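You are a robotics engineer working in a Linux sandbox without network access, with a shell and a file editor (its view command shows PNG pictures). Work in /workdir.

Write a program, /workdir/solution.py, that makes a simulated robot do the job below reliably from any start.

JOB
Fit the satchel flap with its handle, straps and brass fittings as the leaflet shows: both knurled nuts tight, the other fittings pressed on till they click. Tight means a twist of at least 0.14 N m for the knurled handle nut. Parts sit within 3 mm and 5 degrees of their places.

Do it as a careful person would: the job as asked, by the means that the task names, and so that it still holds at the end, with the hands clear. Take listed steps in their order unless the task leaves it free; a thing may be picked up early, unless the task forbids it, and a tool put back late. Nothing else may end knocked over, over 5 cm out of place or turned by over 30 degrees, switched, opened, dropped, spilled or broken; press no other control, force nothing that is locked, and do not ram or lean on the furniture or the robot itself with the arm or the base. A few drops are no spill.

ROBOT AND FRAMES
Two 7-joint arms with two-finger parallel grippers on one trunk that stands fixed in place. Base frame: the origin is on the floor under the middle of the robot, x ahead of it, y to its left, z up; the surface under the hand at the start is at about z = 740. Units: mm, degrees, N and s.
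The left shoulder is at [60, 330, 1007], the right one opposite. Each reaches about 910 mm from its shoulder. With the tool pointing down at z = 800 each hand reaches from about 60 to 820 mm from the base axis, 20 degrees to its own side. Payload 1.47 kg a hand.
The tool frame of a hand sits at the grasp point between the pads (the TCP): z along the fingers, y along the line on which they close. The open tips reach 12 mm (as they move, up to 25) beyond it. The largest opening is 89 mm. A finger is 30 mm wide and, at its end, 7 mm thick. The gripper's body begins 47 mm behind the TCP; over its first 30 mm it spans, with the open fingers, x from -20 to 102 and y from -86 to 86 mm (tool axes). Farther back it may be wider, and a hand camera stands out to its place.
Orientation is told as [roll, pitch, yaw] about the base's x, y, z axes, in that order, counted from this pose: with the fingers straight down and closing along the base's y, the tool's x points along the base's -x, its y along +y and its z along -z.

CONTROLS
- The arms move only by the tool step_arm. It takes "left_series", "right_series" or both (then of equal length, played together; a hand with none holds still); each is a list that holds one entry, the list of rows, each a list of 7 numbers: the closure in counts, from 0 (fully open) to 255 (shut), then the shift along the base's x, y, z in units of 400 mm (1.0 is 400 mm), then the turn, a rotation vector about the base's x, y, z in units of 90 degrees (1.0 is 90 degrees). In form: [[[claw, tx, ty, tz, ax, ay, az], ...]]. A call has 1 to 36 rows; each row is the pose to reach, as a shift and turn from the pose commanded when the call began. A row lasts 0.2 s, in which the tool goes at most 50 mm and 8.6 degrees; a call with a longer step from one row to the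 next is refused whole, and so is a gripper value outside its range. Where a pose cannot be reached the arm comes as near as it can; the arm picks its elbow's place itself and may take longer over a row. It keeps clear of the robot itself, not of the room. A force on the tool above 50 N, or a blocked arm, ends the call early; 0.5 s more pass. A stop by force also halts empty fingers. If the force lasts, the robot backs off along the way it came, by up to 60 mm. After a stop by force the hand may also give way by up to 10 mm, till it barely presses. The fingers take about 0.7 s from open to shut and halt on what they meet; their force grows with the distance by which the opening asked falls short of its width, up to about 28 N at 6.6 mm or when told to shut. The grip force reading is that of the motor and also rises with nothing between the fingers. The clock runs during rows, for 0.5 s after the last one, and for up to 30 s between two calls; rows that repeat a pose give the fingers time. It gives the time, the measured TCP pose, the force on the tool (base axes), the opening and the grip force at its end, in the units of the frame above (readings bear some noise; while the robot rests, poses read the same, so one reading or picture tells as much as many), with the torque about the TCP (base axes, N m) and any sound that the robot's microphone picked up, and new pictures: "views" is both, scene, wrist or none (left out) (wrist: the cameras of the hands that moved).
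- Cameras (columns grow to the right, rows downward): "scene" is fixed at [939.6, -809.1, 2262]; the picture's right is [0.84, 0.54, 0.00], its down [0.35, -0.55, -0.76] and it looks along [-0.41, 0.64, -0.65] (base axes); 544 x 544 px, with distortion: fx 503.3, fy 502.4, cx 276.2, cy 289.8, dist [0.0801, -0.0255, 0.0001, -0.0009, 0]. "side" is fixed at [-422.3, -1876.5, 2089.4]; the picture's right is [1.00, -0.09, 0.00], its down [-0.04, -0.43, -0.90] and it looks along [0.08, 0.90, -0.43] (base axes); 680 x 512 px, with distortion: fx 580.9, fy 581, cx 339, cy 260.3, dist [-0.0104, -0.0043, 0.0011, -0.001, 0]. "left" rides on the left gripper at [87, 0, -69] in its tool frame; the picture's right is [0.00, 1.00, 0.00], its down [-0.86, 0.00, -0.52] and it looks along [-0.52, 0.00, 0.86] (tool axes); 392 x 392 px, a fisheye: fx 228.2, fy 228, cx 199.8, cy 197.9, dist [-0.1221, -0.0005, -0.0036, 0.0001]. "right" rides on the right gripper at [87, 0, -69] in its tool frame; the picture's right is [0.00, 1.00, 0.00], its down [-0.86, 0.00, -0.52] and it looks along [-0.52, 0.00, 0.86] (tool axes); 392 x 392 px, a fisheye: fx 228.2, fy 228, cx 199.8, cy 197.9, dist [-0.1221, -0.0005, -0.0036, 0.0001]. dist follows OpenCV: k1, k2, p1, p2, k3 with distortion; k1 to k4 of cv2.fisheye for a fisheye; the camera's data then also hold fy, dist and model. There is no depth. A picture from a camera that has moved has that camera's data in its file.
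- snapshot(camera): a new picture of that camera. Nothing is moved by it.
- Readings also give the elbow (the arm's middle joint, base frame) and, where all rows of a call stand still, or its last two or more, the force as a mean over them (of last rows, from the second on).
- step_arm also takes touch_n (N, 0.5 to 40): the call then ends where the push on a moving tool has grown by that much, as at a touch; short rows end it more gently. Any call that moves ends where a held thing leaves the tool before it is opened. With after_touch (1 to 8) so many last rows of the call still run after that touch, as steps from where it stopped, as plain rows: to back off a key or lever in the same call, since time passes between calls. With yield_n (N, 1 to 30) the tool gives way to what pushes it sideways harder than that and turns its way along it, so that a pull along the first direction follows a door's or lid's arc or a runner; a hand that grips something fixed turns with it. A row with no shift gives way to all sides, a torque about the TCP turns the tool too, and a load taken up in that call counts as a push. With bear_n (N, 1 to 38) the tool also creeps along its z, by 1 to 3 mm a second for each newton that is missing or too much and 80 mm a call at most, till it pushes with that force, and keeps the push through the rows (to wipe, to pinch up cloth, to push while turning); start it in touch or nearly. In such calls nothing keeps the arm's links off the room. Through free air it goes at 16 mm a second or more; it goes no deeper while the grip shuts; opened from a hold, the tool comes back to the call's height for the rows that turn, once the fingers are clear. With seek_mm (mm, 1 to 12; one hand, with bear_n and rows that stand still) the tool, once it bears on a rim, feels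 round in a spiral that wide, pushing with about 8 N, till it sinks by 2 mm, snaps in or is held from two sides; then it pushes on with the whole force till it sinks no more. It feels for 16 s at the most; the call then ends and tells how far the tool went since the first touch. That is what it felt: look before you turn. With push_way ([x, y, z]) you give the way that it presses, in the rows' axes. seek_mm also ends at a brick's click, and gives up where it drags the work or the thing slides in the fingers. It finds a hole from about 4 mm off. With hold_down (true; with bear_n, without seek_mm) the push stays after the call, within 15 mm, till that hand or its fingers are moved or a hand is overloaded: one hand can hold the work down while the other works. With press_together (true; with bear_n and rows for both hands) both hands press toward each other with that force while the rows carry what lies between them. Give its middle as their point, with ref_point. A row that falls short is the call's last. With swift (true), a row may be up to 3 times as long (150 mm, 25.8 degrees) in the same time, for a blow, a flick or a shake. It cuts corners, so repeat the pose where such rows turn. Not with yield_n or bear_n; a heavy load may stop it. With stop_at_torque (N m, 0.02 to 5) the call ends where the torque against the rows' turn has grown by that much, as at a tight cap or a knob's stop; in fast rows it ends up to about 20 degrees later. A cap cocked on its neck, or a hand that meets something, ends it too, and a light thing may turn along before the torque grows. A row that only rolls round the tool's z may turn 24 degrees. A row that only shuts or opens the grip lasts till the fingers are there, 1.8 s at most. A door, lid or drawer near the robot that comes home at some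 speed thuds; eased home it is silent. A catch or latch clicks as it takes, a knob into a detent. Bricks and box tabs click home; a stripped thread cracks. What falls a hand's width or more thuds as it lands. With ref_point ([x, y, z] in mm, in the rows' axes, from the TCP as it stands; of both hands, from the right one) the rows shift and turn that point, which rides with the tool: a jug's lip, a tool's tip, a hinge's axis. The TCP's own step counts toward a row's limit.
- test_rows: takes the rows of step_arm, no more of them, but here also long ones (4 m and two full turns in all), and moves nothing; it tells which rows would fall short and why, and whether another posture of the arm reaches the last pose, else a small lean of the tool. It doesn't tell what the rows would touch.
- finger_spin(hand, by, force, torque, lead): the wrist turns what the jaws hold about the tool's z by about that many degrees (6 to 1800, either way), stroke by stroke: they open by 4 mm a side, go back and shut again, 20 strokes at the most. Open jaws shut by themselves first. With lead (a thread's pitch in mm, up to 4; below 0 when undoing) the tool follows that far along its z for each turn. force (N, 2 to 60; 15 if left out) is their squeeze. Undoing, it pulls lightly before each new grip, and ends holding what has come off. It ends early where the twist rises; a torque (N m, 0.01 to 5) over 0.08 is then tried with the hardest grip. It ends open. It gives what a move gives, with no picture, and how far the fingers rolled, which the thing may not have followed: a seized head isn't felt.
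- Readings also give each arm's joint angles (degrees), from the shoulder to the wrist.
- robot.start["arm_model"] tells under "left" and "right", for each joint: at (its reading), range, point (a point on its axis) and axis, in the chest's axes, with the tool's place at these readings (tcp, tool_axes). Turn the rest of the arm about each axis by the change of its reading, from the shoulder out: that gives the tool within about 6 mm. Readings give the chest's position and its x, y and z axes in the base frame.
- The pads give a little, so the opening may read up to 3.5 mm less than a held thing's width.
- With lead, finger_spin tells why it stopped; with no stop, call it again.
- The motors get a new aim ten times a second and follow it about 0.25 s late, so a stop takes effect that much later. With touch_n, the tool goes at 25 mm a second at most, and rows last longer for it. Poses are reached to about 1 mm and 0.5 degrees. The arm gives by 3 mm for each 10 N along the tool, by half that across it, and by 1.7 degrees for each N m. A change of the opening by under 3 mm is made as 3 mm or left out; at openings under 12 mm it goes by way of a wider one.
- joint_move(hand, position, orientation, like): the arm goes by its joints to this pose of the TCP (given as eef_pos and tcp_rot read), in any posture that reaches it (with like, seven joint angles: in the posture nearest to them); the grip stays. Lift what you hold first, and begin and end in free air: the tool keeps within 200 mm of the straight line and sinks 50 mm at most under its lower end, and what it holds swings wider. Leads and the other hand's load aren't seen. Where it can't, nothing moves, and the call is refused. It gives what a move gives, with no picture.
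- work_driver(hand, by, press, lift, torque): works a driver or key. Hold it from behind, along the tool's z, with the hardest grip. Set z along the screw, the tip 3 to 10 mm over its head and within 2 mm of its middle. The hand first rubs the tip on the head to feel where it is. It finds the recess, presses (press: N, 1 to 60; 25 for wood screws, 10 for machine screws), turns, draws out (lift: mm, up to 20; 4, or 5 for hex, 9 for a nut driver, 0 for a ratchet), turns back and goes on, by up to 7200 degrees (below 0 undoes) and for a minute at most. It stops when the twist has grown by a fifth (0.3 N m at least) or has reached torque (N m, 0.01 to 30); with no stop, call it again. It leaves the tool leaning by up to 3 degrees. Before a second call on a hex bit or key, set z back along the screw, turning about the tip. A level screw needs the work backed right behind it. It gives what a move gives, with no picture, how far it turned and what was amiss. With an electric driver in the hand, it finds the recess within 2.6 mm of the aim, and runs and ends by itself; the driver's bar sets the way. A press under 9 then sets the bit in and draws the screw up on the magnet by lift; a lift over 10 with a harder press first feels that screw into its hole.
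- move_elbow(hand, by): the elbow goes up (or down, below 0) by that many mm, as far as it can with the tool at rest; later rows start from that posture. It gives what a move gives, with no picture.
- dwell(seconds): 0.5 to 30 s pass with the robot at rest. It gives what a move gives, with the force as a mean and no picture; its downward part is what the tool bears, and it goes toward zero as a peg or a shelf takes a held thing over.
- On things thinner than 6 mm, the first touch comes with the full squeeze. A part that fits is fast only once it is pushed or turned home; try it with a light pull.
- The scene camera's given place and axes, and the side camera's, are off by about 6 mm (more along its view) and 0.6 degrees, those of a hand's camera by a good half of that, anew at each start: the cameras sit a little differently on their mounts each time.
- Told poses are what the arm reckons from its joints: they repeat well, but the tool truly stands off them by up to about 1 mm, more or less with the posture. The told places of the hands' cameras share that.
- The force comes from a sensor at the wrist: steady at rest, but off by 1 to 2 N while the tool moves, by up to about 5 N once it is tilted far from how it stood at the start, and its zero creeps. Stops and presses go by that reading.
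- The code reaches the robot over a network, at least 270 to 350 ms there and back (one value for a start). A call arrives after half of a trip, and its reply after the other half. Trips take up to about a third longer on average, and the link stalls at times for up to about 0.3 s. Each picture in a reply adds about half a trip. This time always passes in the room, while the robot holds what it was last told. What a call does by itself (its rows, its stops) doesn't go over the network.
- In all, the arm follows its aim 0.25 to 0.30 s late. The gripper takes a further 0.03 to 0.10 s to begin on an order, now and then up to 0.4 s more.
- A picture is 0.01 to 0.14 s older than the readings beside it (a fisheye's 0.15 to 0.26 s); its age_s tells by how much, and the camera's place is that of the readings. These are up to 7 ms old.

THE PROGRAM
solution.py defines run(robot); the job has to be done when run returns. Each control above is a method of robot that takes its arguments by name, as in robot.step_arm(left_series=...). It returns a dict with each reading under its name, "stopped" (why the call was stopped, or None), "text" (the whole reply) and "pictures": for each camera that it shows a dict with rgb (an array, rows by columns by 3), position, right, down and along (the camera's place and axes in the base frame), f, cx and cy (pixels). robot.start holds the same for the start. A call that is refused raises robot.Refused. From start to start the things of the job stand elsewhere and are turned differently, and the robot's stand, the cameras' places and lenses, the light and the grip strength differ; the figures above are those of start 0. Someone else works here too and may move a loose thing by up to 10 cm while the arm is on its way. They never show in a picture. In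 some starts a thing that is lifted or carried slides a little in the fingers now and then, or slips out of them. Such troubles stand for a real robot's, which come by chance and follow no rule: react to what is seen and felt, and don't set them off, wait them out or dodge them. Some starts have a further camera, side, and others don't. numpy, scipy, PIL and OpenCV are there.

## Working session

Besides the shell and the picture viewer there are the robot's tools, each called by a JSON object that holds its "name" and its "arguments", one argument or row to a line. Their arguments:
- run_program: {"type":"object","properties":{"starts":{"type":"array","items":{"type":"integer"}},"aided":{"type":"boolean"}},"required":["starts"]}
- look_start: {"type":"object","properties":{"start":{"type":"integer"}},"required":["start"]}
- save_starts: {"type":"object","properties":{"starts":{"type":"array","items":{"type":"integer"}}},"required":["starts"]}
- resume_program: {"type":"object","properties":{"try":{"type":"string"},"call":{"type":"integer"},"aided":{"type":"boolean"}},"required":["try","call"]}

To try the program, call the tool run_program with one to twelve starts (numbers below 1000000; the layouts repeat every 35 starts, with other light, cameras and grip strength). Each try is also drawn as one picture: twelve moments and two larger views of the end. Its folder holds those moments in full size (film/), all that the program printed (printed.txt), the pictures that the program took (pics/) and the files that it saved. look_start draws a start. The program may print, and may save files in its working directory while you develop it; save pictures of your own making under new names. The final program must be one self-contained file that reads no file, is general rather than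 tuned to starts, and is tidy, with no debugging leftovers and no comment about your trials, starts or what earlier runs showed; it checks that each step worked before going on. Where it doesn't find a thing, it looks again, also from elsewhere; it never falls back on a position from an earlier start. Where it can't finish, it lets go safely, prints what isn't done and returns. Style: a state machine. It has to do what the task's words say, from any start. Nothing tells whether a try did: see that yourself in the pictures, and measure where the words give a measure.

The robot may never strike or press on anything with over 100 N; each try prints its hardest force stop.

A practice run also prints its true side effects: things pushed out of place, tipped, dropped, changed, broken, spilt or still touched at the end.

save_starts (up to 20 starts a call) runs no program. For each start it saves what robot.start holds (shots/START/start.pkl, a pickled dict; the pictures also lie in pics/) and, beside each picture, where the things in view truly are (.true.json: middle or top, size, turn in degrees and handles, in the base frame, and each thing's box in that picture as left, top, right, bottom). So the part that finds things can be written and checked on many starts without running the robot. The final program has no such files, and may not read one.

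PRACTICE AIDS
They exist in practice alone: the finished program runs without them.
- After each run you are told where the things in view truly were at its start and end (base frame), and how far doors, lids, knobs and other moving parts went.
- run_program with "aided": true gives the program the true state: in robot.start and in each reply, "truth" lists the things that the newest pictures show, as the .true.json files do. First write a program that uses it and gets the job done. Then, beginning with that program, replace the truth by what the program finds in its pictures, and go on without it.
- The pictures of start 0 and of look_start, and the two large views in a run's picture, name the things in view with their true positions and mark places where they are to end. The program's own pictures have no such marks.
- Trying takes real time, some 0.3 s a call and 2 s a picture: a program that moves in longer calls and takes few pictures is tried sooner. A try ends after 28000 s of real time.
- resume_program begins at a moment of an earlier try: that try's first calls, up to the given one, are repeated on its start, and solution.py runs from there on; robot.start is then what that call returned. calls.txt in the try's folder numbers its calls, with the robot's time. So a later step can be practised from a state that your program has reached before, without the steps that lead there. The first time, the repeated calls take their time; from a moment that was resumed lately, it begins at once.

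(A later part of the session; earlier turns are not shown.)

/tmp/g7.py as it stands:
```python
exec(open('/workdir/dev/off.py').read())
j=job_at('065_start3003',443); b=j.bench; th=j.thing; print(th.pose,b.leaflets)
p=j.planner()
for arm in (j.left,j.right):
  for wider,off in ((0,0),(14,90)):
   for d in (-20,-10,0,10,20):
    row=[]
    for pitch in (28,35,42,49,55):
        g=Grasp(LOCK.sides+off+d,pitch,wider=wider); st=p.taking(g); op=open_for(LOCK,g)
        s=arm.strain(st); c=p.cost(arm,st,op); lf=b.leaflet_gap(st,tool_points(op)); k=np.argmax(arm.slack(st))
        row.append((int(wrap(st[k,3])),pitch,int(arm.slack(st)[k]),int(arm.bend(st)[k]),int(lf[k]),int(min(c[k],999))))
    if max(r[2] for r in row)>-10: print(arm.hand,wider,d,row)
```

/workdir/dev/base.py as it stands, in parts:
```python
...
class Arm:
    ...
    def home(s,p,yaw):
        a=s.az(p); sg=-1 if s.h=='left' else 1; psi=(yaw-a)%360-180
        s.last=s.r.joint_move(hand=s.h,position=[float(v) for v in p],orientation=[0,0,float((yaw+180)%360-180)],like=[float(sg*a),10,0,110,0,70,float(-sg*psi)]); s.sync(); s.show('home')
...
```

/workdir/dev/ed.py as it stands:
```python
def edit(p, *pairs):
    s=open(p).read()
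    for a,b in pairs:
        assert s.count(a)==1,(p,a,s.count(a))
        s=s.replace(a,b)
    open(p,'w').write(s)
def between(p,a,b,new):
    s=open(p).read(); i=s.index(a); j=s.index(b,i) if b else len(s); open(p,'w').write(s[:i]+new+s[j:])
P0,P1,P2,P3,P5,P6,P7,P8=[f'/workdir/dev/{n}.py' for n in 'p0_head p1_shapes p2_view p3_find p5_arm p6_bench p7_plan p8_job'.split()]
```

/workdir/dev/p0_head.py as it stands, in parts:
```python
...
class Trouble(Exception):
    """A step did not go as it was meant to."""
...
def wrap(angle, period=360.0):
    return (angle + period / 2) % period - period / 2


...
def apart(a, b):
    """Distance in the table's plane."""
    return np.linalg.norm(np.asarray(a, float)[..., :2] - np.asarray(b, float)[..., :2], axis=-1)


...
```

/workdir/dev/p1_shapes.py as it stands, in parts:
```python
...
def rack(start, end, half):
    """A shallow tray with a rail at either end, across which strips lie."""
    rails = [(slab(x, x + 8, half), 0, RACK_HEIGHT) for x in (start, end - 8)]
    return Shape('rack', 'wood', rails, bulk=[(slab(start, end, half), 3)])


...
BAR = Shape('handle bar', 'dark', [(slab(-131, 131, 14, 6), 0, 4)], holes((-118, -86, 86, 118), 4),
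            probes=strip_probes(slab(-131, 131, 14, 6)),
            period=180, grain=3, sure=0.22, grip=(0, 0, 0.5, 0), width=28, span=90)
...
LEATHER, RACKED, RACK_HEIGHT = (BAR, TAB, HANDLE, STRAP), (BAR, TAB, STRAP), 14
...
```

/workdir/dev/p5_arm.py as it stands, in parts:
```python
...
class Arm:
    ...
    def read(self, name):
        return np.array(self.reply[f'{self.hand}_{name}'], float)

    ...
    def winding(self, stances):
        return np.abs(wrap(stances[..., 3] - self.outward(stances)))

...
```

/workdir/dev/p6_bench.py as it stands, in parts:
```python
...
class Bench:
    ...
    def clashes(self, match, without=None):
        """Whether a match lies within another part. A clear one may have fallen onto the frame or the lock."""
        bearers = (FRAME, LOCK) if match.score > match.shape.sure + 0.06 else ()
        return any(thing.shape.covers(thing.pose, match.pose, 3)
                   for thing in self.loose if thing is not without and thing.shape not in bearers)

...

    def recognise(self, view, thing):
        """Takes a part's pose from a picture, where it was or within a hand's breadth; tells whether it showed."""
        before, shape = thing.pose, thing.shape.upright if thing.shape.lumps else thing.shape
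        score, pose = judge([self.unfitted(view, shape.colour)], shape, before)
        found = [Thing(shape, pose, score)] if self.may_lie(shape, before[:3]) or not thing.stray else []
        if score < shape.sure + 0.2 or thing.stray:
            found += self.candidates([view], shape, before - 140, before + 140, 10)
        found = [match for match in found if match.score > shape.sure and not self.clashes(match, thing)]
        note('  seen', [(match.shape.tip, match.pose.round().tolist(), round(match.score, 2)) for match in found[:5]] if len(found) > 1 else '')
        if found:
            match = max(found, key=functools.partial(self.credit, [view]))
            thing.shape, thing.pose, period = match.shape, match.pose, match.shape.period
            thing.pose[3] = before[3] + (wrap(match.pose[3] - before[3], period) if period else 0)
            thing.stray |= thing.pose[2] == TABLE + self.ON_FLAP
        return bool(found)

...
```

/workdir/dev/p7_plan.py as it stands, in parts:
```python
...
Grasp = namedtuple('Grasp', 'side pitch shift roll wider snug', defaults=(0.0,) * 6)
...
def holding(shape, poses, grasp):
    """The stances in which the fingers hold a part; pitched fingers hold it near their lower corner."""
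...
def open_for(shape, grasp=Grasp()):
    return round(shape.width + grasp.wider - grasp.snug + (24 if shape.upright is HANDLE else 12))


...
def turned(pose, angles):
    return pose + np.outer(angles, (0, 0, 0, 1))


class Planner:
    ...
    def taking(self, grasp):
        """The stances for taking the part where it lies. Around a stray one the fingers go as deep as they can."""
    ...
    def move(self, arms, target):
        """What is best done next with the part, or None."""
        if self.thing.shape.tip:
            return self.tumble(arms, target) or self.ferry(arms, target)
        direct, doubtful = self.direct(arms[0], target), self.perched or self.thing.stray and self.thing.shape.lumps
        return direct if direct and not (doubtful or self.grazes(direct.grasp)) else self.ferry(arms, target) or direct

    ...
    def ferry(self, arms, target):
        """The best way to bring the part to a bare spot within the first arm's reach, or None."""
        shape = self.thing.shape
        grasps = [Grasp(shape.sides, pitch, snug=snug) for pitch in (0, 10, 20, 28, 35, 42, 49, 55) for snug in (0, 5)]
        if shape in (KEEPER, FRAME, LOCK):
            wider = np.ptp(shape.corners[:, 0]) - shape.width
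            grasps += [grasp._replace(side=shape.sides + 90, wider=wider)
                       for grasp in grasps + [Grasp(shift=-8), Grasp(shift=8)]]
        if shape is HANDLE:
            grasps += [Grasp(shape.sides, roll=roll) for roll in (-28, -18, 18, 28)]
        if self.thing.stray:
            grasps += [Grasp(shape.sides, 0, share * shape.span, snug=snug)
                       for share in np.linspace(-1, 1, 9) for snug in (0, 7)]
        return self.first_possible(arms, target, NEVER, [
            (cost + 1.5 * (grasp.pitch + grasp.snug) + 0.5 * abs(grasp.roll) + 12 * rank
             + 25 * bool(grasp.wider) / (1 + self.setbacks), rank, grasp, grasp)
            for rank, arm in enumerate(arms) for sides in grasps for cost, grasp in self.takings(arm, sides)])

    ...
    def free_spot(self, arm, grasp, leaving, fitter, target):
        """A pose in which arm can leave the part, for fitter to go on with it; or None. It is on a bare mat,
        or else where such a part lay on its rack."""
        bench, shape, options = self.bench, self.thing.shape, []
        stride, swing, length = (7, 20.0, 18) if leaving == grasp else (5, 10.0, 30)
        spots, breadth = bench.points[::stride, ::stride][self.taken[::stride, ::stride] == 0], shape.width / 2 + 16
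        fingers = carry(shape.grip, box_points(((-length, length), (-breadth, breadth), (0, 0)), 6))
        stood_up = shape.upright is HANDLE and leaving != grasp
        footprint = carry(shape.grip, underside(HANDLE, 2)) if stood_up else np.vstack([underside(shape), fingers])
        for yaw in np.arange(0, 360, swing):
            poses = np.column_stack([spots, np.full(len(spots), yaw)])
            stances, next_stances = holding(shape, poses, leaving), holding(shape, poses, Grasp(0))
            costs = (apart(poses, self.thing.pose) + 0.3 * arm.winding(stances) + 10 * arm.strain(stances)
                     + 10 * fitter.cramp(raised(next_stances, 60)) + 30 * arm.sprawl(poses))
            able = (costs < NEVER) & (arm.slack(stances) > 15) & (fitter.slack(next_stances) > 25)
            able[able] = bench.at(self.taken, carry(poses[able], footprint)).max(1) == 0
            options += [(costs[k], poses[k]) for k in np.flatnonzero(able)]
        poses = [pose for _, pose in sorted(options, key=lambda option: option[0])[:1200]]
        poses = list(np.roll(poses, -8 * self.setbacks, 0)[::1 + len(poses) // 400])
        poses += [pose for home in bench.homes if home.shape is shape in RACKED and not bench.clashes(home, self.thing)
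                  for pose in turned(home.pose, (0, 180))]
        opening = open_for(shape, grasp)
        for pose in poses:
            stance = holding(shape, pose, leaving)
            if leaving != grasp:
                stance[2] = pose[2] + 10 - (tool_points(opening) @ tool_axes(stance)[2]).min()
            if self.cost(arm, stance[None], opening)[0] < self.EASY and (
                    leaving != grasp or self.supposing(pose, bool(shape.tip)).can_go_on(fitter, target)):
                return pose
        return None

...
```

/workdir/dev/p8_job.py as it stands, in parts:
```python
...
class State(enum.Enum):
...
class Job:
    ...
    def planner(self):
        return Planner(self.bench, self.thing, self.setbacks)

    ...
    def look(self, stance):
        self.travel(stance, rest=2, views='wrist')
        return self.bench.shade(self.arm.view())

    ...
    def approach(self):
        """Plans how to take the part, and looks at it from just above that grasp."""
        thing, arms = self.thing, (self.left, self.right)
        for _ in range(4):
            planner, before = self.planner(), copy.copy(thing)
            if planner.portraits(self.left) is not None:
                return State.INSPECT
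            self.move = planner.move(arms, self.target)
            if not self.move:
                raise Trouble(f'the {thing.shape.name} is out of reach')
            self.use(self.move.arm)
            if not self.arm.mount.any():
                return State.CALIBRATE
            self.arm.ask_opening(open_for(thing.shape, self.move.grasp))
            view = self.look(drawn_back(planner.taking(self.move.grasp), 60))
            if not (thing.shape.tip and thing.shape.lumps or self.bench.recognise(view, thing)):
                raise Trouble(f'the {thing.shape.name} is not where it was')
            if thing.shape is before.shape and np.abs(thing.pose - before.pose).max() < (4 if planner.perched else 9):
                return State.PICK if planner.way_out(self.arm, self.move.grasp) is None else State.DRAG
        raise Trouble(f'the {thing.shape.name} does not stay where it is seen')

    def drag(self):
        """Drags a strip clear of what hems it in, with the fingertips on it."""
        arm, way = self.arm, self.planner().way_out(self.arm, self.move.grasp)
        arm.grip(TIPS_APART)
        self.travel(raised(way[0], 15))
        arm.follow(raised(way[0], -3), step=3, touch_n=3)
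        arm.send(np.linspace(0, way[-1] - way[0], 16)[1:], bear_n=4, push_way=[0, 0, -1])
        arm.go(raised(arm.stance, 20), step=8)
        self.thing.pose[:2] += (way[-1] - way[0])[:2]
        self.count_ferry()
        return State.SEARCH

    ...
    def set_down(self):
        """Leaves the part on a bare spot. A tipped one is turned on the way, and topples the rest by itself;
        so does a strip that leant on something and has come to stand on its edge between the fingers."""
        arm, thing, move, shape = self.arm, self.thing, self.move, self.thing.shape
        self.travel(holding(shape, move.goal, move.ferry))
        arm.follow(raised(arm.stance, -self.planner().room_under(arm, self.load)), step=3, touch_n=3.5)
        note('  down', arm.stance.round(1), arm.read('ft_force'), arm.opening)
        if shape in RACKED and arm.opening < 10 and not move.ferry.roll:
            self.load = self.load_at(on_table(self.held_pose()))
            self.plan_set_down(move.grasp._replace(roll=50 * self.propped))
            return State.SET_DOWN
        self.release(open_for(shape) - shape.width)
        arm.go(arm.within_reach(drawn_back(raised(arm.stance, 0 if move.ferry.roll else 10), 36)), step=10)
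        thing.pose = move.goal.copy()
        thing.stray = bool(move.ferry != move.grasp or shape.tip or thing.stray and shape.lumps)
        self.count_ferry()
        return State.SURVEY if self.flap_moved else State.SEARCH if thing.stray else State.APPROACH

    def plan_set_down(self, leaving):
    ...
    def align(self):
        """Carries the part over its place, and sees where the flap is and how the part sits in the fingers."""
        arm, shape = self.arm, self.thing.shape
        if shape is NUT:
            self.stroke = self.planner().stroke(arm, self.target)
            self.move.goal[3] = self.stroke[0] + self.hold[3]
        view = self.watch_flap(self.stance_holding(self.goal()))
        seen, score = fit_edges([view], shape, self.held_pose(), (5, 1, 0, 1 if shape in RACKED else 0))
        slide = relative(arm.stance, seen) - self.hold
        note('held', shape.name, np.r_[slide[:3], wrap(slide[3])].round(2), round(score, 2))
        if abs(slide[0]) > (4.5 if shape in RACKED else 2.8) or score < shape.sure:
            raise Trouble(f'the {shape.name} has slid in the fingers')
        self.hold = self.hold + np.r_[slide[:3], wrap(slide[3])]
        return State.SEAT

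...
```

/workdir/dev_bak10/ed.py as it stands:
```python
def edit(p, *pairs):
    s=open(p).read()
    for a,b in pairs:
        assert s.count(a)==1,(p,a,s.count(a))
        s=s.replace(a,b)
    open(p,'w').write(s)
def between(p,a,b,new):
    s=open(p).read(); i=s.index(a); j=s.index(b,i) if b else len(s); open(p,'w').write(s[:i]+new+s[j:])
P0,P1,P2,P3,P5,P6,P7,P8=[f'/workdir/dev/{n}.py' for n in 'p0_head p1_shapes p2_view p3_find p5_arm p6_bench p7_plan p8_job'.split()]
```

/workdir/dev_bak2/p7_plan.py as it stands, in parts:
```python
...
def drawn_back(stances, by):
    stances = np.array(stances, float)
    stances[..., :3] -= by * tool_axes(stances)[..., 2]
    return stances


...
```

```bash
cd /workdir; python3 - <<'E'
exec(open('/workdir/dev/ed.py').read())
edit(P6,("""    def recognise(self, view, thing):
        \"\"\"Takes a part's pose from a picture, where it was or within a hand's breadth; tells whether it showed.\"\"\"
""","""    def recognise(self, view, thing, reach=200):
        \"\"\"Takes a part's pose from a picture, where it was or within reach of there; tells whether it showed.\"\"\"
"""),
("""        found = [match for match in found if match.score > shape.sure and not self.clashes(match, thing)]
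""","""        found = [match for match in found
                 if match.score > shape.sure and apart(match.pose, before) < reach and not self.clashes(match, thing)]
"""))
edit(P8,("""            view = self.look(drawn_back(planner.taking(self.move.grasp), 60))
            if not (thing.shape.tip and thing.shape.lumps or self.bench.recognise(view, thing)):
                raise Trouble(f'the {thing.shape.name} is not where it was')
""","""            if not self.shows(self.look(drawn_back(planner.taking(self.move.grasp), 60))):
                raise Trouble(f'the {thing.shape.name} is not where it was')
"""),
("""    def drag(self):
""","""    def shows(self, view):
        \"\"\"Whether a close picture shows the part, whose pose is then taken from it. It does not show both ends
        of the bar, so a bar that has moved is left to be found from higher up.\"\"\"
        thing, before = self.thing, self.thing.pose
        if thing.shape is BAR:
            return self.bench.recognise(view, thing, 15 if thing.stray else 200) and apart(thing.pose, before) < 15
        return thing.shape.tip and thing.shape.lumps or self.bench.recognise(view, thing)

    def drag(self):
"""),
("""State.SEARCH if thing.stray else State.APPROACH
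""","""State.SEARCH if thing.stray or shape is BAR else State.APPROACH
"""),
("""or score < shape.sure:
            raise Trouble(f'the {shape.name} has slid""","""or score < max(shape.sure, 0.3):
            raise Trouble(f'the {shape.name} has slid"""))
edit(P7,("""        poses += [pose for home in bench.homes if home.shape is shape in RACKED and not bench.clashes(home, self.thing)
                  for pose in turned(home.pose, (0, 180))]
        opening = open_for(shape, grasp)
        for pose in poses:
""","""        homes = [pose for home in bench.homes if home.shape is shape in RACKED and not bench.clashes(home, self.thing)
                 for pose in sorted(turned(home.pose, (0, 180)), key=lambda at: arm.winding(holding(shape, at, grasp)))]
        opening = open_for(shape, grasp)
        for pose in homes + poses if shape is BAR and self.setbacks < 5 else poses + homes:
"""),
("""It is on a bare mat,
        or else where such a part lay on its rack.\"\"\"""","""It is on a bare mat,
        or where such a part lay on its rack, which is the better place for the long bar.\"\"\""""),
("""                       for grasp in grasps + [Grasp(shift=-8), Grasp(shift=8)]]
""","""                       for grasp in grasps + [Grasp(shift=-8), Grasp(shift=8)]]
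            grasps += [grasp._replace(side=grasp.side + skew)
                       for grasp in grasps if grasp.pitch > 25 and not grasp.snug for skew in (-12, 12)]
"""),
("""             + 25 * bool(grasp.wider) / (1 + self.setbacks), rank, grasp, grasp)
""","""             + 25 * bool(grasp.wider) / (1 + self.setbacks) + 3 * abs(wrap(grasp.side, 90)) * bool(shape.period),
             rank, grasp, grasp)
"""))
E
sed -n '/def ferry/,/def tumble/p' dev/p7_plan.py; cat >> /tmp/g7.py <<'E'
for yaw in (20,30,38,44,50,60,75):
    th.pose[3]=yaw; t=time.time(); m=p.move((j.left,j.right),j.target); print(yaw,m and (round(m.cost),m.arm.hand,m.grasp),round(time.time()-t,1))
E
python3 /tmp/g7.py | tail -7; cat dev/x_one.py dev/x_stress.py
```

```text
    def ferry(self, arms, target):
        """The best way to bring the part to a bare spot within the first arm's reach, or None."""
        shape = self.thing.shape
        grasps = [Grasp(shape.sides, pitch, snug=snug) for pitch in (0, 10, 20, 28, 35, 42, 49, 55) for snug in (0, 5)]
        if shape in (KEEPER, FRAME, LOCK):
            wider = np.ptp(shape.corners[:, 0]) - shape.width
            grasps += [grasp._replace(side=shape.sides + 90, wider=wider)
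                       for grasp in grasps + [Grasp(shift=-8), Grasp(shift=8)]]
            grasps += [grasp._replace(side=grasp.side + skew)
                       for grasp in grasps if grasp.pitch > 25 and not grasp.snug for skew in (-12, 12)]
        if shape is HANDLE:
            grasps += [Grasp(shape.sides, roll=roll) for roll in (-28, -18, 18, 28)]
        if self.thing.stray:
            grasps += [Grasp(shape.sides, 0, share * shape.span, snug=snug)
                       for share in np.linspace(-1, 1, 9) for snug in (0, 7)]
        return self.first_possible(arms, target, NEVER, [
            (cost + 1.5 * (grasp.pitch + grasp.snug) + 0.5 * abs(grasp.roll) + 12 * rank
             + 25 * bool(grasp.wider) / (1 + self.setbacks) + 3 * abs(wrap(grasp.side, 90)) * bool(shape.period),
             rank, grasp, grasp)
            for rank, arm in enumerate(arms) for sides in grasps for cost, grasp in self.takings(arm, sides)])

    def tumble(self, arms, target):
20 (321, 'right', Grasp(side=np.int64(-12), pitch=28, shift=0.0, roll=0.0, wider=0.0, snug=0)) 0.4
30 (456, 'right', Grasp(side=np.int64(-12), pitch=28, shift=0.0, roll=0.0, wider=0.0, snug=0)) 0.4
38 (145, 'right', Grasp(side=np.int64(282), pitch=49, shift=0.0, roll=0.0, wider=np.float64(14.0), snug=0)) 0.4
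44 (131, 'right', Grasp(side=np.int64(282), pitch=42, shift=0.0, roll=0.0, wider=np.float64(14.0), snug=0)) 0.4
50 (109, 'right', Grasp(side=np.int64(270), pitch=49, shift=0.0, roll=0.0, wider=np.float64(14.0), snug=0)) 0.3
60 (90, 'right', Grasp(side=np.int64(270), pitch=35, shift=0.0, roll=0.0, wider=np.float64(14.0), snug=0)) 0.4
75 (92, 'right', Grasp(side=np.int64(270), pitch=35, shift=0.0, roll=0.0, wider=np.float64(14.0), snug=5)) 0.3

_choose = Job.choose; FIRST = []
def choose(self):
    FIRST.append(len(self.todo))
    if len(self.todo) < START_TODO: self.todo = []; return State.END
    return _choose(self)
Job.choose = choose
_restore = restore
def restore(j, *a):
    global START_TODO
    r = _restore(j, *a); START_TODO = len(j.todo); j.setbacks = 1
    return r

STRESS = {BAR: .7, TAB: .4, HANDLE: .8, NUT: .5, STRAP: .5, CAP: .45, KEEPER: .6, FRAME: .5, LOCK: .6}; SEED = 4
_align = Job.align; DROPS = {}
def align(self):
    n = len(self.todo); rng = np.random.default_rng([SEED, n, int(abs(self.robot.start['left_eef_pos'][0]) * 10)])
    if n not in DROPS and rng.random() < STRESS[self.thing.shape]:
        DROPS[n] = 1; arm = self.arm; self.now = 'align'
        if self.thing.shape is NUT:
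            self.stroke = self.planner().stroke(arm, self.target); self.move.goal[3] = self.stroke[0] + self.hold[3]
        way = self.planner().route(arm, self.stance_holding(self.goal()), self.load)
        way = arm.spread(np.vstack([arm.stance, way]), 40); k = int(rng.integers(3, max(len(way) - 2, 4)))
        if k > 6: arm.follow(way[:k - 4]); way = way[k - 4:]; k = 4
        S = arm.series(arm.rows_to(way[:k + 3]))
        for row in S['left_series'][0][k:]: row[0] = 255 * (1 - (self.thing.shape.width + 4) / 89)
        arm.reply = arm.robot.step_arm(**S); arm.take_stock()
        note('   DROP', self.thing.shape.name, self.robot.n, relative(self.bench.flap, self.held_pose()).round())
        raise Trouble('dropped')
    return _align(self)
Job.align = align
```

```bash
cd /workdir; ls dev; cat dev/mkr.sh; cat dev/final.sh; cat dev/mk.sh; cat dev/x_stress.py; cat dev/x_some.py
```

```text
base.py
cal5.pkl
calib0.py
cam.py
col.py
crop.py
dv.py
e1.py
e10.py
e11.py
e12.py
e2.py
e3.py
e4.py
e5.py
e6.py
e7.py
e8.py
e9.py
ed.py
ends.py
final.sh
final_v1.txt
final_v2.txt
kin.py
lay.py
lg.sh
lr.py
mk.sh
mkr.sh
mont.py
off.py
old
p0_head.py
p1_shapes.py
p2_view.py
p3_find.py
p5_arm.py
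p6_bench.py
p7_plan.py
p8_job.py
pr.sh
prep.py
pv.py
s1.py
s2.py
seat2.py
seats.py
sheet.py
stats.py
sv.py
t1.py
t4.py
v1.py
v2.py
v3.py
x1.py
x2.py
x_drag.py
x_far.py
x_lib.py
x_list.py
x_nut.py
x_one.py
x_some.py
x_spiral.py
x_stress.py
xlib.py
z_dev.py
#!/bin/bash
# mkr.sh run:call ... : one build that resumes any of them (told apart by the time)
cd /workdir; cat dev/p[0-9]_*.py dev/z_dev.py dev/x_one.py > solution.py
python3 - "$@" >> solution.py <<'P'
import sys,re
T={}
for a in sys.argv[1:]:
    r,c=a.split(':'); T[float(re.findall(rf'call {c} t (\d+)',open(f'/workdir/runs/{r}/log.txt').read())[0])]=(r,int(c))
print(f"_run = run\ndef run(robot):\n    global RESUME\n    T = {T}; RESUME = T[min(T, key=lambda t: abs(t - robot.start['time']))]\n    _run(robot)")
P
python3 -m py_compile solution.py && rm -rf __pycache__
#!/bin/bash
cd /workdir; cat dev/p[0-9]_*.py | grep -v '^ *note(' > solution.py
python3 -m py_compile solution.py && rm -rf __pycache__
#!/bin/bash
# mk.sh [run call [experiment file]]
cd /workdir; cat dev/p[0-9]_*.py dev/z_dev.py > solution.py
[ -n "$1" ] && echo "RESUME = ('$1', $2)" >> solution.py
[ -n "$3" ] && cat $3 >> solution.py
python3 -m py_compile solution.py && rm -rf __pycache__

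STRESS = {BAR: .7, TAB: .4, HANDLE: .8, NUT: .5, STRAP: .5, CAP: .45, KEEPER: .6, FRAME: .5, LOCK: .6}; SEED = 4
_align = Job.align; DROPS = {}
def align(self):
    n = len(self.todo); rng = np.random.default_rng([SEED, n, int(abs(self.robot.start['left_eef_pos'][0]) * 10)])
    if n not in DROPS and rng.random() < STRESS[self.thing.shape]:
        DROPS[n] = 1; arm = self.arm; self.now = 'align'
        if self.thing.shape is NUT:
            self.stroke = self.planner().stroke(arm, self.target); self.move.goal[3] = self.stroke[0] + self.hold[3]
        way = self.planner().route(arm, self.stance_holding(self.goal()), self.load)
        way = arm.spread(np.vstack([arm.stance, way]), 40); k = int(rng.integers(3, max(len(way) - 2, 4)))
        if k > 6: arm.follow(way[:k - 4]); way = way[k - 4:]; k = 4
        S = arm.series(arm.rows_to(way[:k + 3]))
        for row in S['left_series'][0][k:]: row[0] = 255 * (1 - (self.thing.shape.width + 4) / 89)
        arm.reply = arm.robot.step_arm(**S); arm.take_stock()
        note('   DROP', self.thing.shape.name, self.robot.n, relative(self.bench.flap, self.held_pose()).round())
        raise Trouble('dropped')
    return _align(self)
Job.align = align

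def experiment(j):
    j.todo = PLACES[:3] + [p for p in PLACES if p.shape is KEEPER][:1]
    j.prepare = lambda: State.CHOOSE
    Job.review = lambda self: State.END
    j.run()
```

```bash
cd /workdir; cat dev/p8_job.py
```

```text
# ---------------------------------------------------------------- the job

class State(enum.Enum):
    PREPARE = enum.auto()
    SURVEY = enum.auto()
    CALIBRATE = enum.auto()
    LIST_PARTS = enum.auto()
    DRAW_FLAP = enum.auto()
    CHOOSE = enum.auto()
    SEARCH = enum.auto()
    INSPECT = enum.auto()
    APPROACH = enum.auto()
    DRAG = enum.auto()
    PICK = enum.auto()
    SET_DOWN = enum.auto()
    ALIGN = enum.auto()
    SEAT = enum.auto()
    SCREW = enum.auto()
    SNAP = enum.auto()
    VERIFY = enum.auto()
    RECOVER = enum.auto()
    REVIEW = enum.auto()
    FINISH = enum.auto()
    END = enum.auto()


class Job:
    """The state machine: each state is a method that returns the next state."""
    PATIENCE = 15       # setbacks allowed for one step
    PROBES = 10         # further tries at putting a part on its posts
    NUT_REACH = 704.0   # greatest distance from the shoulder at which a nut can be turned
    NUT_TORQUE = 0.2    # N m; well above the 0.14 that is asked
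    # Where the camera is held: to look about for the flap; from the flap, to see the bench; from a thing, to find it.
    LOOKOUTS = ((560, 270), (680, 300), (480, 100), (640, 500))
    SWEEP = ((30, 300), (-130, 170), (50, 30), (50, -230), (50, -460), (-170, -460), (-170, -220))
    GLANCES = ((0, 0), (-40, -110), (40, 110))

    def __init__(self, robot):
        self.robot = robot
        self.left, self.right = Arm(robot, 'left'), Arm(robot, 'right')
        self.arm, self.bench, self.views = self.left, None, []
        self.todo, self.setbacks, self.ferries = list(PLACES), 0, 0
        self.thing, self.move, self.stroke = None, None, None
        self.hold = None        # the held part's pose, counted from the tool
        self.load = None        # points of the held part, in the tool's axes
        self.top = UP           # where its top points, in the tool's axes
        self.propped = 1        # on which side of the fingers it leant on something, if so
        self.seated = False     # whether the part has gone onto its posts
        self.fast = False       # whether it has clicked or got tight
        self.flap_moved = False

    def run(self):
        state = State.PREPARE
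        while state is not State.END:
            try:
                state = getattr(self, state.name.lower())()
            except (Trouble, self.robot.Refused, *BAD_DATA) as trouble:
                print(f'{state.name.lower()}: {trouble}')
                self.setbacks += 1
                state = State.END if state is State.FINISH else State.RECOVER
        for place in self.todo:
            print(f'not done: {place.shape.name}')

    # ---- steps that several states share

    @property
    def place(self):
        return self.todo[0]

    @property
    def target(self):
        return self.bench.pose_of(self.place)

    def planner(self):
        return Planner(self.bench, self.thing, self.setbacks)

    def travel(self, goal, **options):
        way = self.planner().route(self.arm, goal, self.load)
        if not self.arm.can_follow(way):
            self.arm.stuck = True
            raise Trouble(f'the {self.arm.hand} arm cannot get there from its posture')
        self.arm.go(way, **options)

    def look(self, stance):
        self.travel(stance, rest=2, views='wrist')
        return self.bench.shade(self.arm.view())

    def look_down(self, point):
        """A picture from high above a point, or from as near to there as the arm comes."""
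        if self.arm.follow(self.overhead(point), rest=2, views='wrist'):
            raise Trouble(self.arm.reply['stopped'])
        return self.arm.view()

    def overhead(self, point, z=1040.0):
        """A stance from which the camera looks down on a point. It keeps the wrist well ahead of the shoulder,
        the more so at the robot's flank, so that the elbow stays tucked in."""
        arm, point = self.arm, np.r_[point[:2], TABLE]
        way, distance = arm.outward(point), apart(point, arm.shoulder)
        wrist = max(np.interp(-arm.side * way, (-30, 0, 20), (430, 510, 550)), distance - 157)
        pitch = np.interp(distance - wrist, (-138, 157), (0, 30))
        radius = wrist + 247 * np.sin(np.radians(pitch))
        return arm.within_reach(np.r_[(arm.shoulder + radius * heading(way))[:2], z, way, pitch, 0], 5)

    def use(self, arm):
        """Puts the other arm out of the way, and mends the posture of this one."""
        if arm is not self.arm:
            self.retire(self.arm.parking)
            self.arm = arm
            arm.straighten(arm.hub)
        elif arm.leaning or arm.stuck:
            self.retire(arm.hub)

    def retire(self, stance):
        """Brings the hand up into free air, and from there to a stance in a good posture."""
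        self.arm.follow(self.planner().route(self.arm, self.arm.hub) if self.bench else self.arm.hub)
        self.arm.straighten(stance)

    def find_flap(self):
        """The flap's rough pose, from pictures taken with an empty hand, clear of the tallest things."""
        self.use(self.left)
        self.left.ask_opening(89)
        points, found = list(self.LOOKOUTS), []
        if self.bench:
            points.insert(0, self.bench.flap)
            self.travel(self.overhead(self.bench.flap))
        for point in points:
            views = [self.look_down(point)]
            found += [judge(views, FLAP, pose) for pose in spot(views, FLAP, (200, -200), (1000, 700), TABLE, 3)]
            score, flap = max(found, key=lambda match: match[0], default=(0, None))
            if score > FLAP.sure + 0.1:
                break
        if score < FLAP.sure:
            raise Trouble('the flap is not to be seen')
        self.flap_moved = False
        return flap

    def watch_flap(self, stance):
        """Takes the flap's exact pose from a close picture, and returns the picture."""
        view = self.look(stance)
        near = fit_stitches([view], self.bench.flap, (2, 2, 0.5))
        far = fit_stitches([view], self.bench.flap, (8, 8, 2), reaches=(24, 12, 6, 3, 2))
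        flap, _, agreeing = far if far[2] > near[2] + 12 else near
        note('  flap', flap.round(1), agreeing)
        self.flap_moved = agreeing < 18
        if self.flap_moved:
            raise Trouble('the flap is not where it was')
        self.bench.flap = flap
        return view

    def close_on(self, shape, stance, leeway=2.5, wider=0.0):
        """Feels down to a stance and shuts the fingers on a part."""
        arm, width = self.arm, shape.width + wider
        if arm.follow([raised(stance, 24), stance], step=5, touch_n=4):
            if arm.stance[2] > stance[2] + leeway:
                raise Trouble(f'the fingers met something above the {shape.name}')
            arm.go(raised(arm.stance, 1.2))
        arm.grip(0)
        note('  grip', arm.opening, (arm.stance - arm.unwound(stance)).round(1))
        if not max(width - leeway, 2.5) < arm.opening < width + min(leeway, 10):
            raise Trouble(f'the fingers did not close on the {shape.name}')

    def stance_holding(self, pose):
        """The stance that brings the held part to a pose."""
        facing = pose[3] - self.hold[3]
        return np.r_[pose[:3] - carry((0, 0, 0, facing), self.hold[:3]), facing, self.move.grasp.pitch, 0]

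    def held_pose(self):
        return compose(self.arm.stance[:4], self.hold)

    def load_at(self, pose):
        return (carry(pose, underside(self.thing.shape)) - self.arm.stance[:3]) @ self.arm.axes

    def release(self, gap=8):
        self.thing.pose, self.thing.top = self.held_pose(), self.arm.axes @ self.top
        self.hold = self.load = None
        self.arm.grip(max(self.thing.shape.width, self.arm.opening) + gap)

    # ---- getting to know the bench

    def prepare(self):
        self.right.straighten(self.right.parking)
        self.left.straighten(self.left.hub)
        return State.SURVEY

    def survey(self):
        self.thing = None
        flap = self.find_flap()
        self.bench = self.bench or Bench(flap)
        self.bench.flap, self.views = flap, [self.left.view()]
        elsewhere = 45 * heading(130 * self.setbacks)[:2] * (self.setbacks > 0)
        for offset in self.SWEEP:
            self.views.append(self.look_down(flap[:2] + offset + elsewhere))
        self.bench.find_leaflets(self.views)
        if not self.bench.leaflets:
            raise Trouble('the leaflet is not to be seen')
        near = np.r_[flap[:2] - (150, 40) + elsewhere, 940, self.left.outward(flap) - 110, 0, 0]
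        self.views.append(self.look(self.left.within_reach(near, 5, 0)))
        return State.CALIBRATE

    def calibrate(self):
        """Finds the camera's colour cast, and from the flap's stitches how it sits on its mount. The left one
        sees them from four sides and so gives the flap's pose too; the right one goes by that pose."""
        arm, flap = self.arm, self.bench.flap
        way = arm.outward(flap)
        if arm is self.left:
            stances = [np.r_[flap[:2] - 25 * heading(way)[:2], z, way + swing, pitch, 0]
                       for swing, z, pitch in ((0, 900, 25), (-110, 835, 0), (0, 835, 0), (110, 835, 0))]
        else:
            pitch = np.interp(apart(flap, arm.shoulder), (600, 850), (15, 45))
            stances = [np.r_[flap[:2] - 25 * heading(way)[:2], 880, way, pitch, 0]]
        views = [self.look(arm.within_reach(stance, 5, 0)) for stance in stances]
        doubt = (8, 8, 2) if arm is self.left else (0.3, 0.3, 0.1)
        flap, mount, agreeing = fit_stitches(views, flap, doubt, arm.mount, (10, 6, 3, 2))
        note('  mount', mount.round(2), flap.round(1), agreeing)
        if agreeing < 50 * len(views) - 25:
            raise Trouble("the flap's stitches do not show")
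        self.bench.flap, arm.mount, arm.balance = flap, mount, arm.balance * mat_balance(views[0], flap)
        return State.LIST_PARTS if arm is self.left else State.APPROACH

    def list_parts(self):
        for view in self.views:
            view.remount(self.left.mount)
            view.rebalance(self.left.balance)
        bench, first = self.bench, not self.bench.homes
        bench.find_leaflets(self.views)
        bench.find_parts([bench.shade(view) for view in self.views], self.todo)
        if first and len(bench.loose) < len(self.todo) and self.setbacks < 3:
            bench.homes = []
            raise Trouble('some of the parts are not to be seen')
        return State.CHOOSE

    def beyond_reach(self):
        """By how much the flap lies too far off for the nuts that are still to be turned."""
        return max([apart(self.bench.pose_of(place), self.left.shoulder) - self.NUT_REACH
                    for place in self.todo if place.shape is NUT], default=0)

    def draw_flap(self):
        """Draws the flap nearer by the two pins in its middle."""
        arm, bench = self.left, self.bench
        self.use(arm)
        grasp = min(map(Grasp, FLAP.sides), key=lambda grasp: arm.winding(holding(FLAP, bench.flap, grasp)))
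        arm.ask_opening(open_for(FLAP))
        self.watch_flap(drawn_back(holding(FLAP, bench.flap, grasp), 60))
        self.close_on(FLAP, holding(FLAP, bench.flap, grasp))
        bench.flap = bench.flap - (1.1 * self.beyond_reach() + 4, 0, 0, 0)
        arm.go(np.r_[holding(FLAP, bench.flap, grasp)[:2], arm.stance[2:]], step=5)
        arm.grip(open_for(FLAP))
        self.watch_flap(drawn_back(arm.stance, 60))
        return State.CHOOSE

    # ---- fetching a part

    def choose(self):
        self.thing, self.seated, self.fast, self.left.latched = None, False, False, False
        if not self.todo:
            return State.REVIEW
        if self.beyond_reach() > 2:
            return State.DRAW_FLAP
        things = [thing for thing in self.bench.loose if thing.shape.upright is self.place.shape]
        if not things:
            raise Trouble(f'no {self.place.shape.name} is to be seen')
        self.thing = min(things, key=lambda thing: (not thing.stray, apart(thing.pose, self.left.shoulder)))
        return State.APPROACH

    def search(self):
        """Looks from higher up, and from either side, for a part that is not where it was."""
        self.use(self.left)
        self.left.ask_opening(89)
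        for offset in self.GLANCES:
            if self.bench.recognise(self.look(self.overhead(self.thing.pose[:2] + offset, 930)), self.thing):
                return State.APPROACH
        return State.SURVEY

    def inspect(self):
        """Tells from three sides how a stray brass part lies."""
        thing = self.thing
        self.use(self.left)
        self.left.ask_opening(89)
        views = [self.look(stance) for stance in self.planner().portraits(self.left)]
        (thing.shape, thing.pose), thing.stray = fit_posture(views, thing.shape, thing.pose, thing.top), False
        note('  posture', thing.shape.tip, thing.pose.round(1))
        return State.APPROACH

    def approach(self):
        """Plans how to take the part, and looks at it from just above that grasp."""
        thing, arms = self.thing, (self.left, self.right)
        for _ in range(4):
            planner, before = self.planner(), copy.copy(thing)
            if planner.portraits(self.left) is not None:
                return State.INSPECT
            self.move = planner.move(arms, self.target)
            if not self.move:
                raise Trouble(f'the {thing.shape.name} is out of reach')
            self.use(self.move.arm)
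            if not self.arm.mount.any():
                return State.CALIBRATE
            self.arm.ask_opening(open_for(thing.shape, self.move.grasp))
            if not self.shows(self.look(drawn_back(planner.taking(self.move.grasp), 60))):
                raise Trouble(f'the {thing.shape.name} is not where it was')
            if thing.shape is before.shape and np.abs(thing.pose - before.pose).max() < (4 if planner.perched else 9):
                return State.PICK if planner.way_out(self.arm, self.move.grasp) is None else State.DRAG
        raise Trouble(f'the {thing.shape.name} does not stay where it is seen')

    def shows(self, view):
        """Whether a close picture shows the part, whose pose is then taken from it. It does not show both ends
        of the bar, so a bar that has moved is left to be found from higher up."""
        thing, before = self.thing, self.thing.pose
        if thing.shape is BAR:
            return self.bench.recognise(view, thing, 15 if thing.stray else 200) and apart(thing.pose, before) < 15
        return thing.shape.tip and thing.shape.lumps or self.bench.recognise(view, thing)

    def drag(self):
        """Drags a strip clear of what hems it in, with the fingertips on it."""
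        arm, way = self.arm, self.planner().way_out(self.arm, self.move.grasp)
        arm.grip(TIPS_APART)
        self.travel(raised(way[0], 15))
        arm.follow(raised(way[0], -3), step=3, touch_n=3)
        arm.send(np.linspace(0, way[-1] - way[0], 16)[1:], bear_n=4, push_way=[0, 0, -1])
        arm.go(raised(arm.stance, 20), step=8)
        self.thing.pose[:2] += (way[-1] - way[0])[:2]
        self.count_ferry()
        return State.SEARCH

    def count_ferry(self):
        self.ferries += 1
        if self.ferries > self.PATIENCE:
            raise Trouble(f'the {self.thing.shape.name} does not come to lie well')

    def pick(self):
        arm, thing, grasp, planner = self.arm, self.thing, self.move.grasp, self.planner()
        unloaded = arm.read('ft_force')[2]
        self.close_on(thing.shape, planner.taking(grasp), 25 if thing.stray and self.move.ferry else 2.5, grasp.wider)
        if arm.opening < thing.shape.width - 2.5 and planner.room_between(arm.stance[None], arm.opening)[0] < -3:
            raise Trouble('the fingers may have closed on a post or a rail')
        pose = on_table(thing.pose) if thing.stray else thing.pose
        self.hold = np.r_[relative(arm.stance, pose)[:3] * (1, bool(grasp.roll), 1), -grasp.side - thing.shape.grip[3]]
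        self.load, self.top = self.load_at(self.held_pose()), thing.shape.top(pose[3]) @ arm.axes
        if thing.shape.tip:
            self.load = np.vstack([self.load, self.load_at(raised(self.held_pose(), thing.shape.height))])
        self.propped = planner.propped_side(arm.stance)
        if thing.stray and FLAP.covers(self.bench.flap, thing.pose):
            self.try_lifting(unloaded)
        return State.SET_DOWN if self.move.ferry else State.ALIGN

    def try_lifting(self, unloaded):
        """Makes sure that the flap does not come up with what the fingers hold."""
        arm, stance = self.arm, self.arm.stance
        arm.go(raised(stance, 6), rest=3)
        note('  weight', unloaded - arm.read('ft_force')[2])
        if unloaded - arm.read('ft_force')[2] > 2:
            arm.go(stance)
            self.release()
            self.seated = apart(self.thing.pose, self.target) < 15
            raise Trouble(f'what was taken for the {self.thing.shape.name} holds fast to the flap')

    def set_down(self):
        """Leaves the part on a bare spot. A tipped one is turned on the way, and topples the rest by itself;
        so does a strip that leant on something and has come to stand on its edge between the fingers."""
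        arm, thing, move, shape = self.arm, self.thing, self.move, self.thing.shape
        self.travel(holding(shape, move.goal, move.ferry))
        arm.follow(raised(arm.stance, -self.planner().room_under(arm, self.load)), step=3, touch_n=3.5)
        note('  down', arm.stance.round(1), arm.read('ft_force'), arm.opening)
        if shape in RACKED and arm.opening < 10 and not move.ferry.roll:
            self.load = self.load_at(on_table(self.held_pose()))
            self.plan_set_down(move.grasp._replace(roll=50 * self.propped))
            return State.SET_DOWN
        self.release(open_for(shape) - shape.width)
        arm.go(arm.within_reach(drawn_back(raised(arm.stance, 0 if move.ferry.roll else 10), 36)), step=10)
        thing.pose = move.goal.copy()
        thing.stray = bool(move.ferry != move.grasp or shape.tip or thing.stray and shape.lumps)
        self.count_ferry()
        return State.SURVEY if self.flap_moved else State.SEARCH if thing.stray or shape is BAR else State.APPROACH

    def plan_set_down(self, leaving):
        goal = self.planner().free_spot(self.arm, self.move.grasp, leaving, self.left, self.target)
        self.move = self.move._replace(goal=self.thing.pose if goal is None else goal, ferry=leaving)

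    # ---- fitting a part

    def goal(self):
        """The part's place, turned as the plan has it."""
        target, period = self.target, self.thing.shape.period
        return np.r_[target[:3], target[3] + np.round((self.move.goal[3] - target[3]) / period) * period
                     if period else self.move.goal[3]]

    def gap(self):
        """How far the held part is above its place."""
        return self.held_pose()[2] - self.target[2]

    def align(self):
        """Carries the part over its place, and sees where the flap is and how the part sits in the fingers."""
        arm, shape = self.arm, self.thing.shape
        if shape is NUT:
            self.stroke = self.planner().stroke(arm, self.target)
            self.move.goal[3] = self.stroke[0] + self.hold[3]
        view = self.watch_flap(self.stance_holding(self.goal()))
        seen, score = fit_edges([view], shape, self.held_pose(), (5, 1, 0, 1 if shape in RACKED else 0))
        slide = relative(arm.stance, seen) - self.hold
        note('held', shape.name, np.r_[slide[:3], wrap(slide[3])].round(2), round(score, 2))
        if abs(slide[0]) > (4.5 if shape in RACKED else 2.8) or score < max(shape.sure, 0.3):
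            raise Trouble(f'the {shape.name} has slid in the fingers')
        self.hold = self.hold + np.r_[slide[:3], wrap(slide[3])]
        return State.SEAT

    def seat(self):
        """Lowers the part onto its posts. Where it perches on their tips, it is lifted and tried a little aside,
        where they are then likeliest to be. As a last resort the hand feels round for them."""
        arm, shape, stance = self.arm, self.thing.shape, self.stance_holding(self.goal())
        entry, spots = self.place.entry, grid(stance - 3, stance + 3, 0.2, stance[2]).reshape(-1, 3)
        odds = np.exp(-apart(spots, stance[:3] - shape.glare * heading(stance[3])) ** 2 / 1.2)
        for lift in [0] + [2.5] * self.PROBES:
            aim = np.r_[spots[odds.argmax()], stance[3:]]
            arm.go(raised(aim, self.gap() + lift))
            arm.follow([raised(aim, self.gap() - 1), raised(aim, -1.5)], step=2.5, touch_n=5 if shape in LEATHER else 3)
            note('lower', (arm.stance - arm.unwound(stance)).round(1), arm.read('ft_force'), local(stance[:4], arm.stance[:3])[:2].round(1))
            if self.gap() < entry:
                break
            missed = ramp(self.gap(), entry - 0.5, entry + 1.5)
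            odds *= 1 - 0.9 * missed * np.exp(-(apart(spots, arm.stance) / 0.7) ** 4)
        else:
            arm.feel_for_hole()
            note('seek', (arm.stance - arm.unwound(stance)).round(1), arm.read('ft_force'))
        if shape is NUT and self.gap() < 2:
            self.top = -UP @ arm.axes
            raise Trouble('the nut slides down without meeting the thread: it is upside down')
        self.seated = arm.latched or self.gap() < entry
        if not self.seated:
            self.watch_flap(drawn_back(stance, 50))
            raise Trouble(f'the {shape.name} does not go on its posts')
        if shape in LEATHER:
            self.release()
        return State.VERIFY if shape in LEATHER else State.SCREW if shape is NUT else State.SNAP

    def screw(self):
        """Runs the nut down, stroke by stroke, and tightens it slowly once it binds."""
        arm, (high, low), pose = self.arm, self.stroke, self.held_pose()
        arm.follow(list(map(self.stance_holding, turned(pose, np.linspace(0, low - high, 24)))), stop_at_torque=0.14)
        lowest = np.r_[pose[:2], holding(NUT, self.target, Grasp(0))[2], high, 0, 0]
        turns, binds, self.hold = 0.0, False, np.r_[0, 0, self.hold[2:]]
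        while not self.fast:
            turns += max(high - arm.stance[3], 30) / 360
            note('stroke', round(turns, 2), arm.read('ft_force'), arm.read('wrist_torque'), arm.stance.round(1), bool(binds))
            if turns > 11:
                raise Trouble('the nut does not get tight')
            arm.grip(NUT.width + 8)
            if arm.spin(high - arm.stance[3], 23, stop_at_torque=0.2):
                raise Trouble('the open fingers caught on something beside the nut')
            arm.go(raised(lowest, max(7 - 1.1 * turns, 0)))
            arm.grip(0)
            if abs(arm.opening - NUT.width) > 2.5:
                raise Trouble('the nut has come off its post')
            if binds:
                self.fast = 'torque' in (arm.spin(max(low - high, -105), 3, stop_at_torque=self.NUT_TORQUE) or '')
                note('tight', self.fast, arm.read('wrist_torque'), round(high - arm.stance[3]))
            binds = not binds and arm.spin(low - high, 20, stop_at_torque=0.08)
        self.release()
        return State.VERIFY

    def snap(self):
        """Presses with rising force till the part clicks, and eases off before letting go."""
        arm, load = self.arm, 0
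        for force in (7, 14, 21, 28):
            if not arm.latched:
                load = arm.bear(force, load)
        arm.bear(1, load)
        note('press', arm.latched, round(self.gap(), 1))
        self.release()
        self.fast = arm.latched
        if not self.fast:
            raise Trouble(f'the {self.thing.shape.name} did not click')
        return State.VERIFY

    def verify(self):
        """Looks whether the part sits at its place. One that does but is not yet fast is taken hold of again."""
        arm, thing, shape = self.arm, self.thing, self.thing.shape
        arm.go(raised(arm.stance, 25), step=8)
        arm.ask_opening(open_for(shape) + 10)
        view = self.watch_flap(drawn_back(holding(shape, self.goal(), self.move.grasp), 60))
        proud = 0 if self.fast or shape in LEATHER else self.place.entry / 3
        seen, score = fit_edges([view], shape, raised(self.goal(), proud), (5, 5, 0, 5))
        note('verify', shape.name, relative(self.goal(), seen).round(1), round(score, 2))
        shows = score > 0.3 and coverage(view, shape, seen) > (0.8 if shape is HANDLE else 0.4)
        if not self.fast and not (shows and np.abs(relative(self.goal(), seen)).max() < 2.8):
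            self.seated = False
            raise Trouble(f'the {shape.name} does not sit at its place')
        if not self.fast and shape not in LEATHER:
            arm.ask_opening(shape.width + 8)
            self.close_on(shape, raised(holding(shape, self.goal(), self.move.grasp), 1.5), 4)
            self.hold = relative(arm.stance, self.goal()) * (1, 0, 1, 0) - (0, 0, 0, self.move.grasp.side)
            return State.SCREW if shape is NUT else State.SNAP
        self.bench.loose.remove(thing)
        self.bench.fitted.append(self.todo.pop(0))
        self.setbacks = self.ferries = 0
        return State.CHOOSE

    # ---- setbacks, and the end

    def recover(self):
        """Gets the hand clear, and decides how to go on."""
        arm, thing = self.arm, self.thing
        if self.setbacks > self.PATIENCE + 2 * (self.hold is not None):
            return State.FINISH
        if self.hold is None:
            arm.grip(min(arm.opening + 8, 89))
        elif self.seated:
            self.release()
        else:
            arm.grip(0)
            if arm.opening < 2.5:
                self.release()
                self.seated = not self.move.ferry and apart(thing.pose, self.target) < 5
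        arm.follow(arm.within_reach(raised(arm.stance, 25)), step=8)
        if thing is None:
            return State.SURVEY
        if self.seated:
            if self.flap_moved:
                self.bench.flap = self.find_flap()
            return State.VERIFY
        thing.stray = True
        if self.hold is not None:
            self.load = np.vstack([self.load, self.load - 6 * UP @ arm.axes])
            self.plan_set_down(self.move.ferry or self.move.grasp)
            return State.SET_DOWN
        if self.setbacks % 4 and not self.flap_moved:
            return State.SEARCH
        self.bench.suspects.append(thing.pose)
        return State.SURVEY

    def review(self):
        """Looks over the finished flap. A fitting that shows at its place from nowhere counts as not done."""
        bench = self.bench
        self.use(self.left)
        self.left.ask_opening(89)
        unseen = [place for place in bench.fitted if place.shape not in LEATHER]
        for offset in self.GLANCES:
            if unseen:
                view = self.look(self.overhead(bench.flap[:2] + offset, 930))
                unseen = [place for place in unseen if coverage(view, place.shape, bench.pose_of(place)) < 0.4]
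        self.todo = unseen
        return State.FINISH

    def finish(self):
        """Lets go of what is still held, low over what lies under it, and takes the hand away."""
        if self.hold is not None:
            self.arm.follow(raised(self.arm.stance, TABLE - self.held_pose()[2]), step=4, touch_n=3.5)
            self.release()
        if self.arm.opening < 60:
            self.arm.grip(self.arm.opening + 8)
        self.retire(self.arm.parking)
        return State.END


def run(robot):
    Job(robot).run()
```

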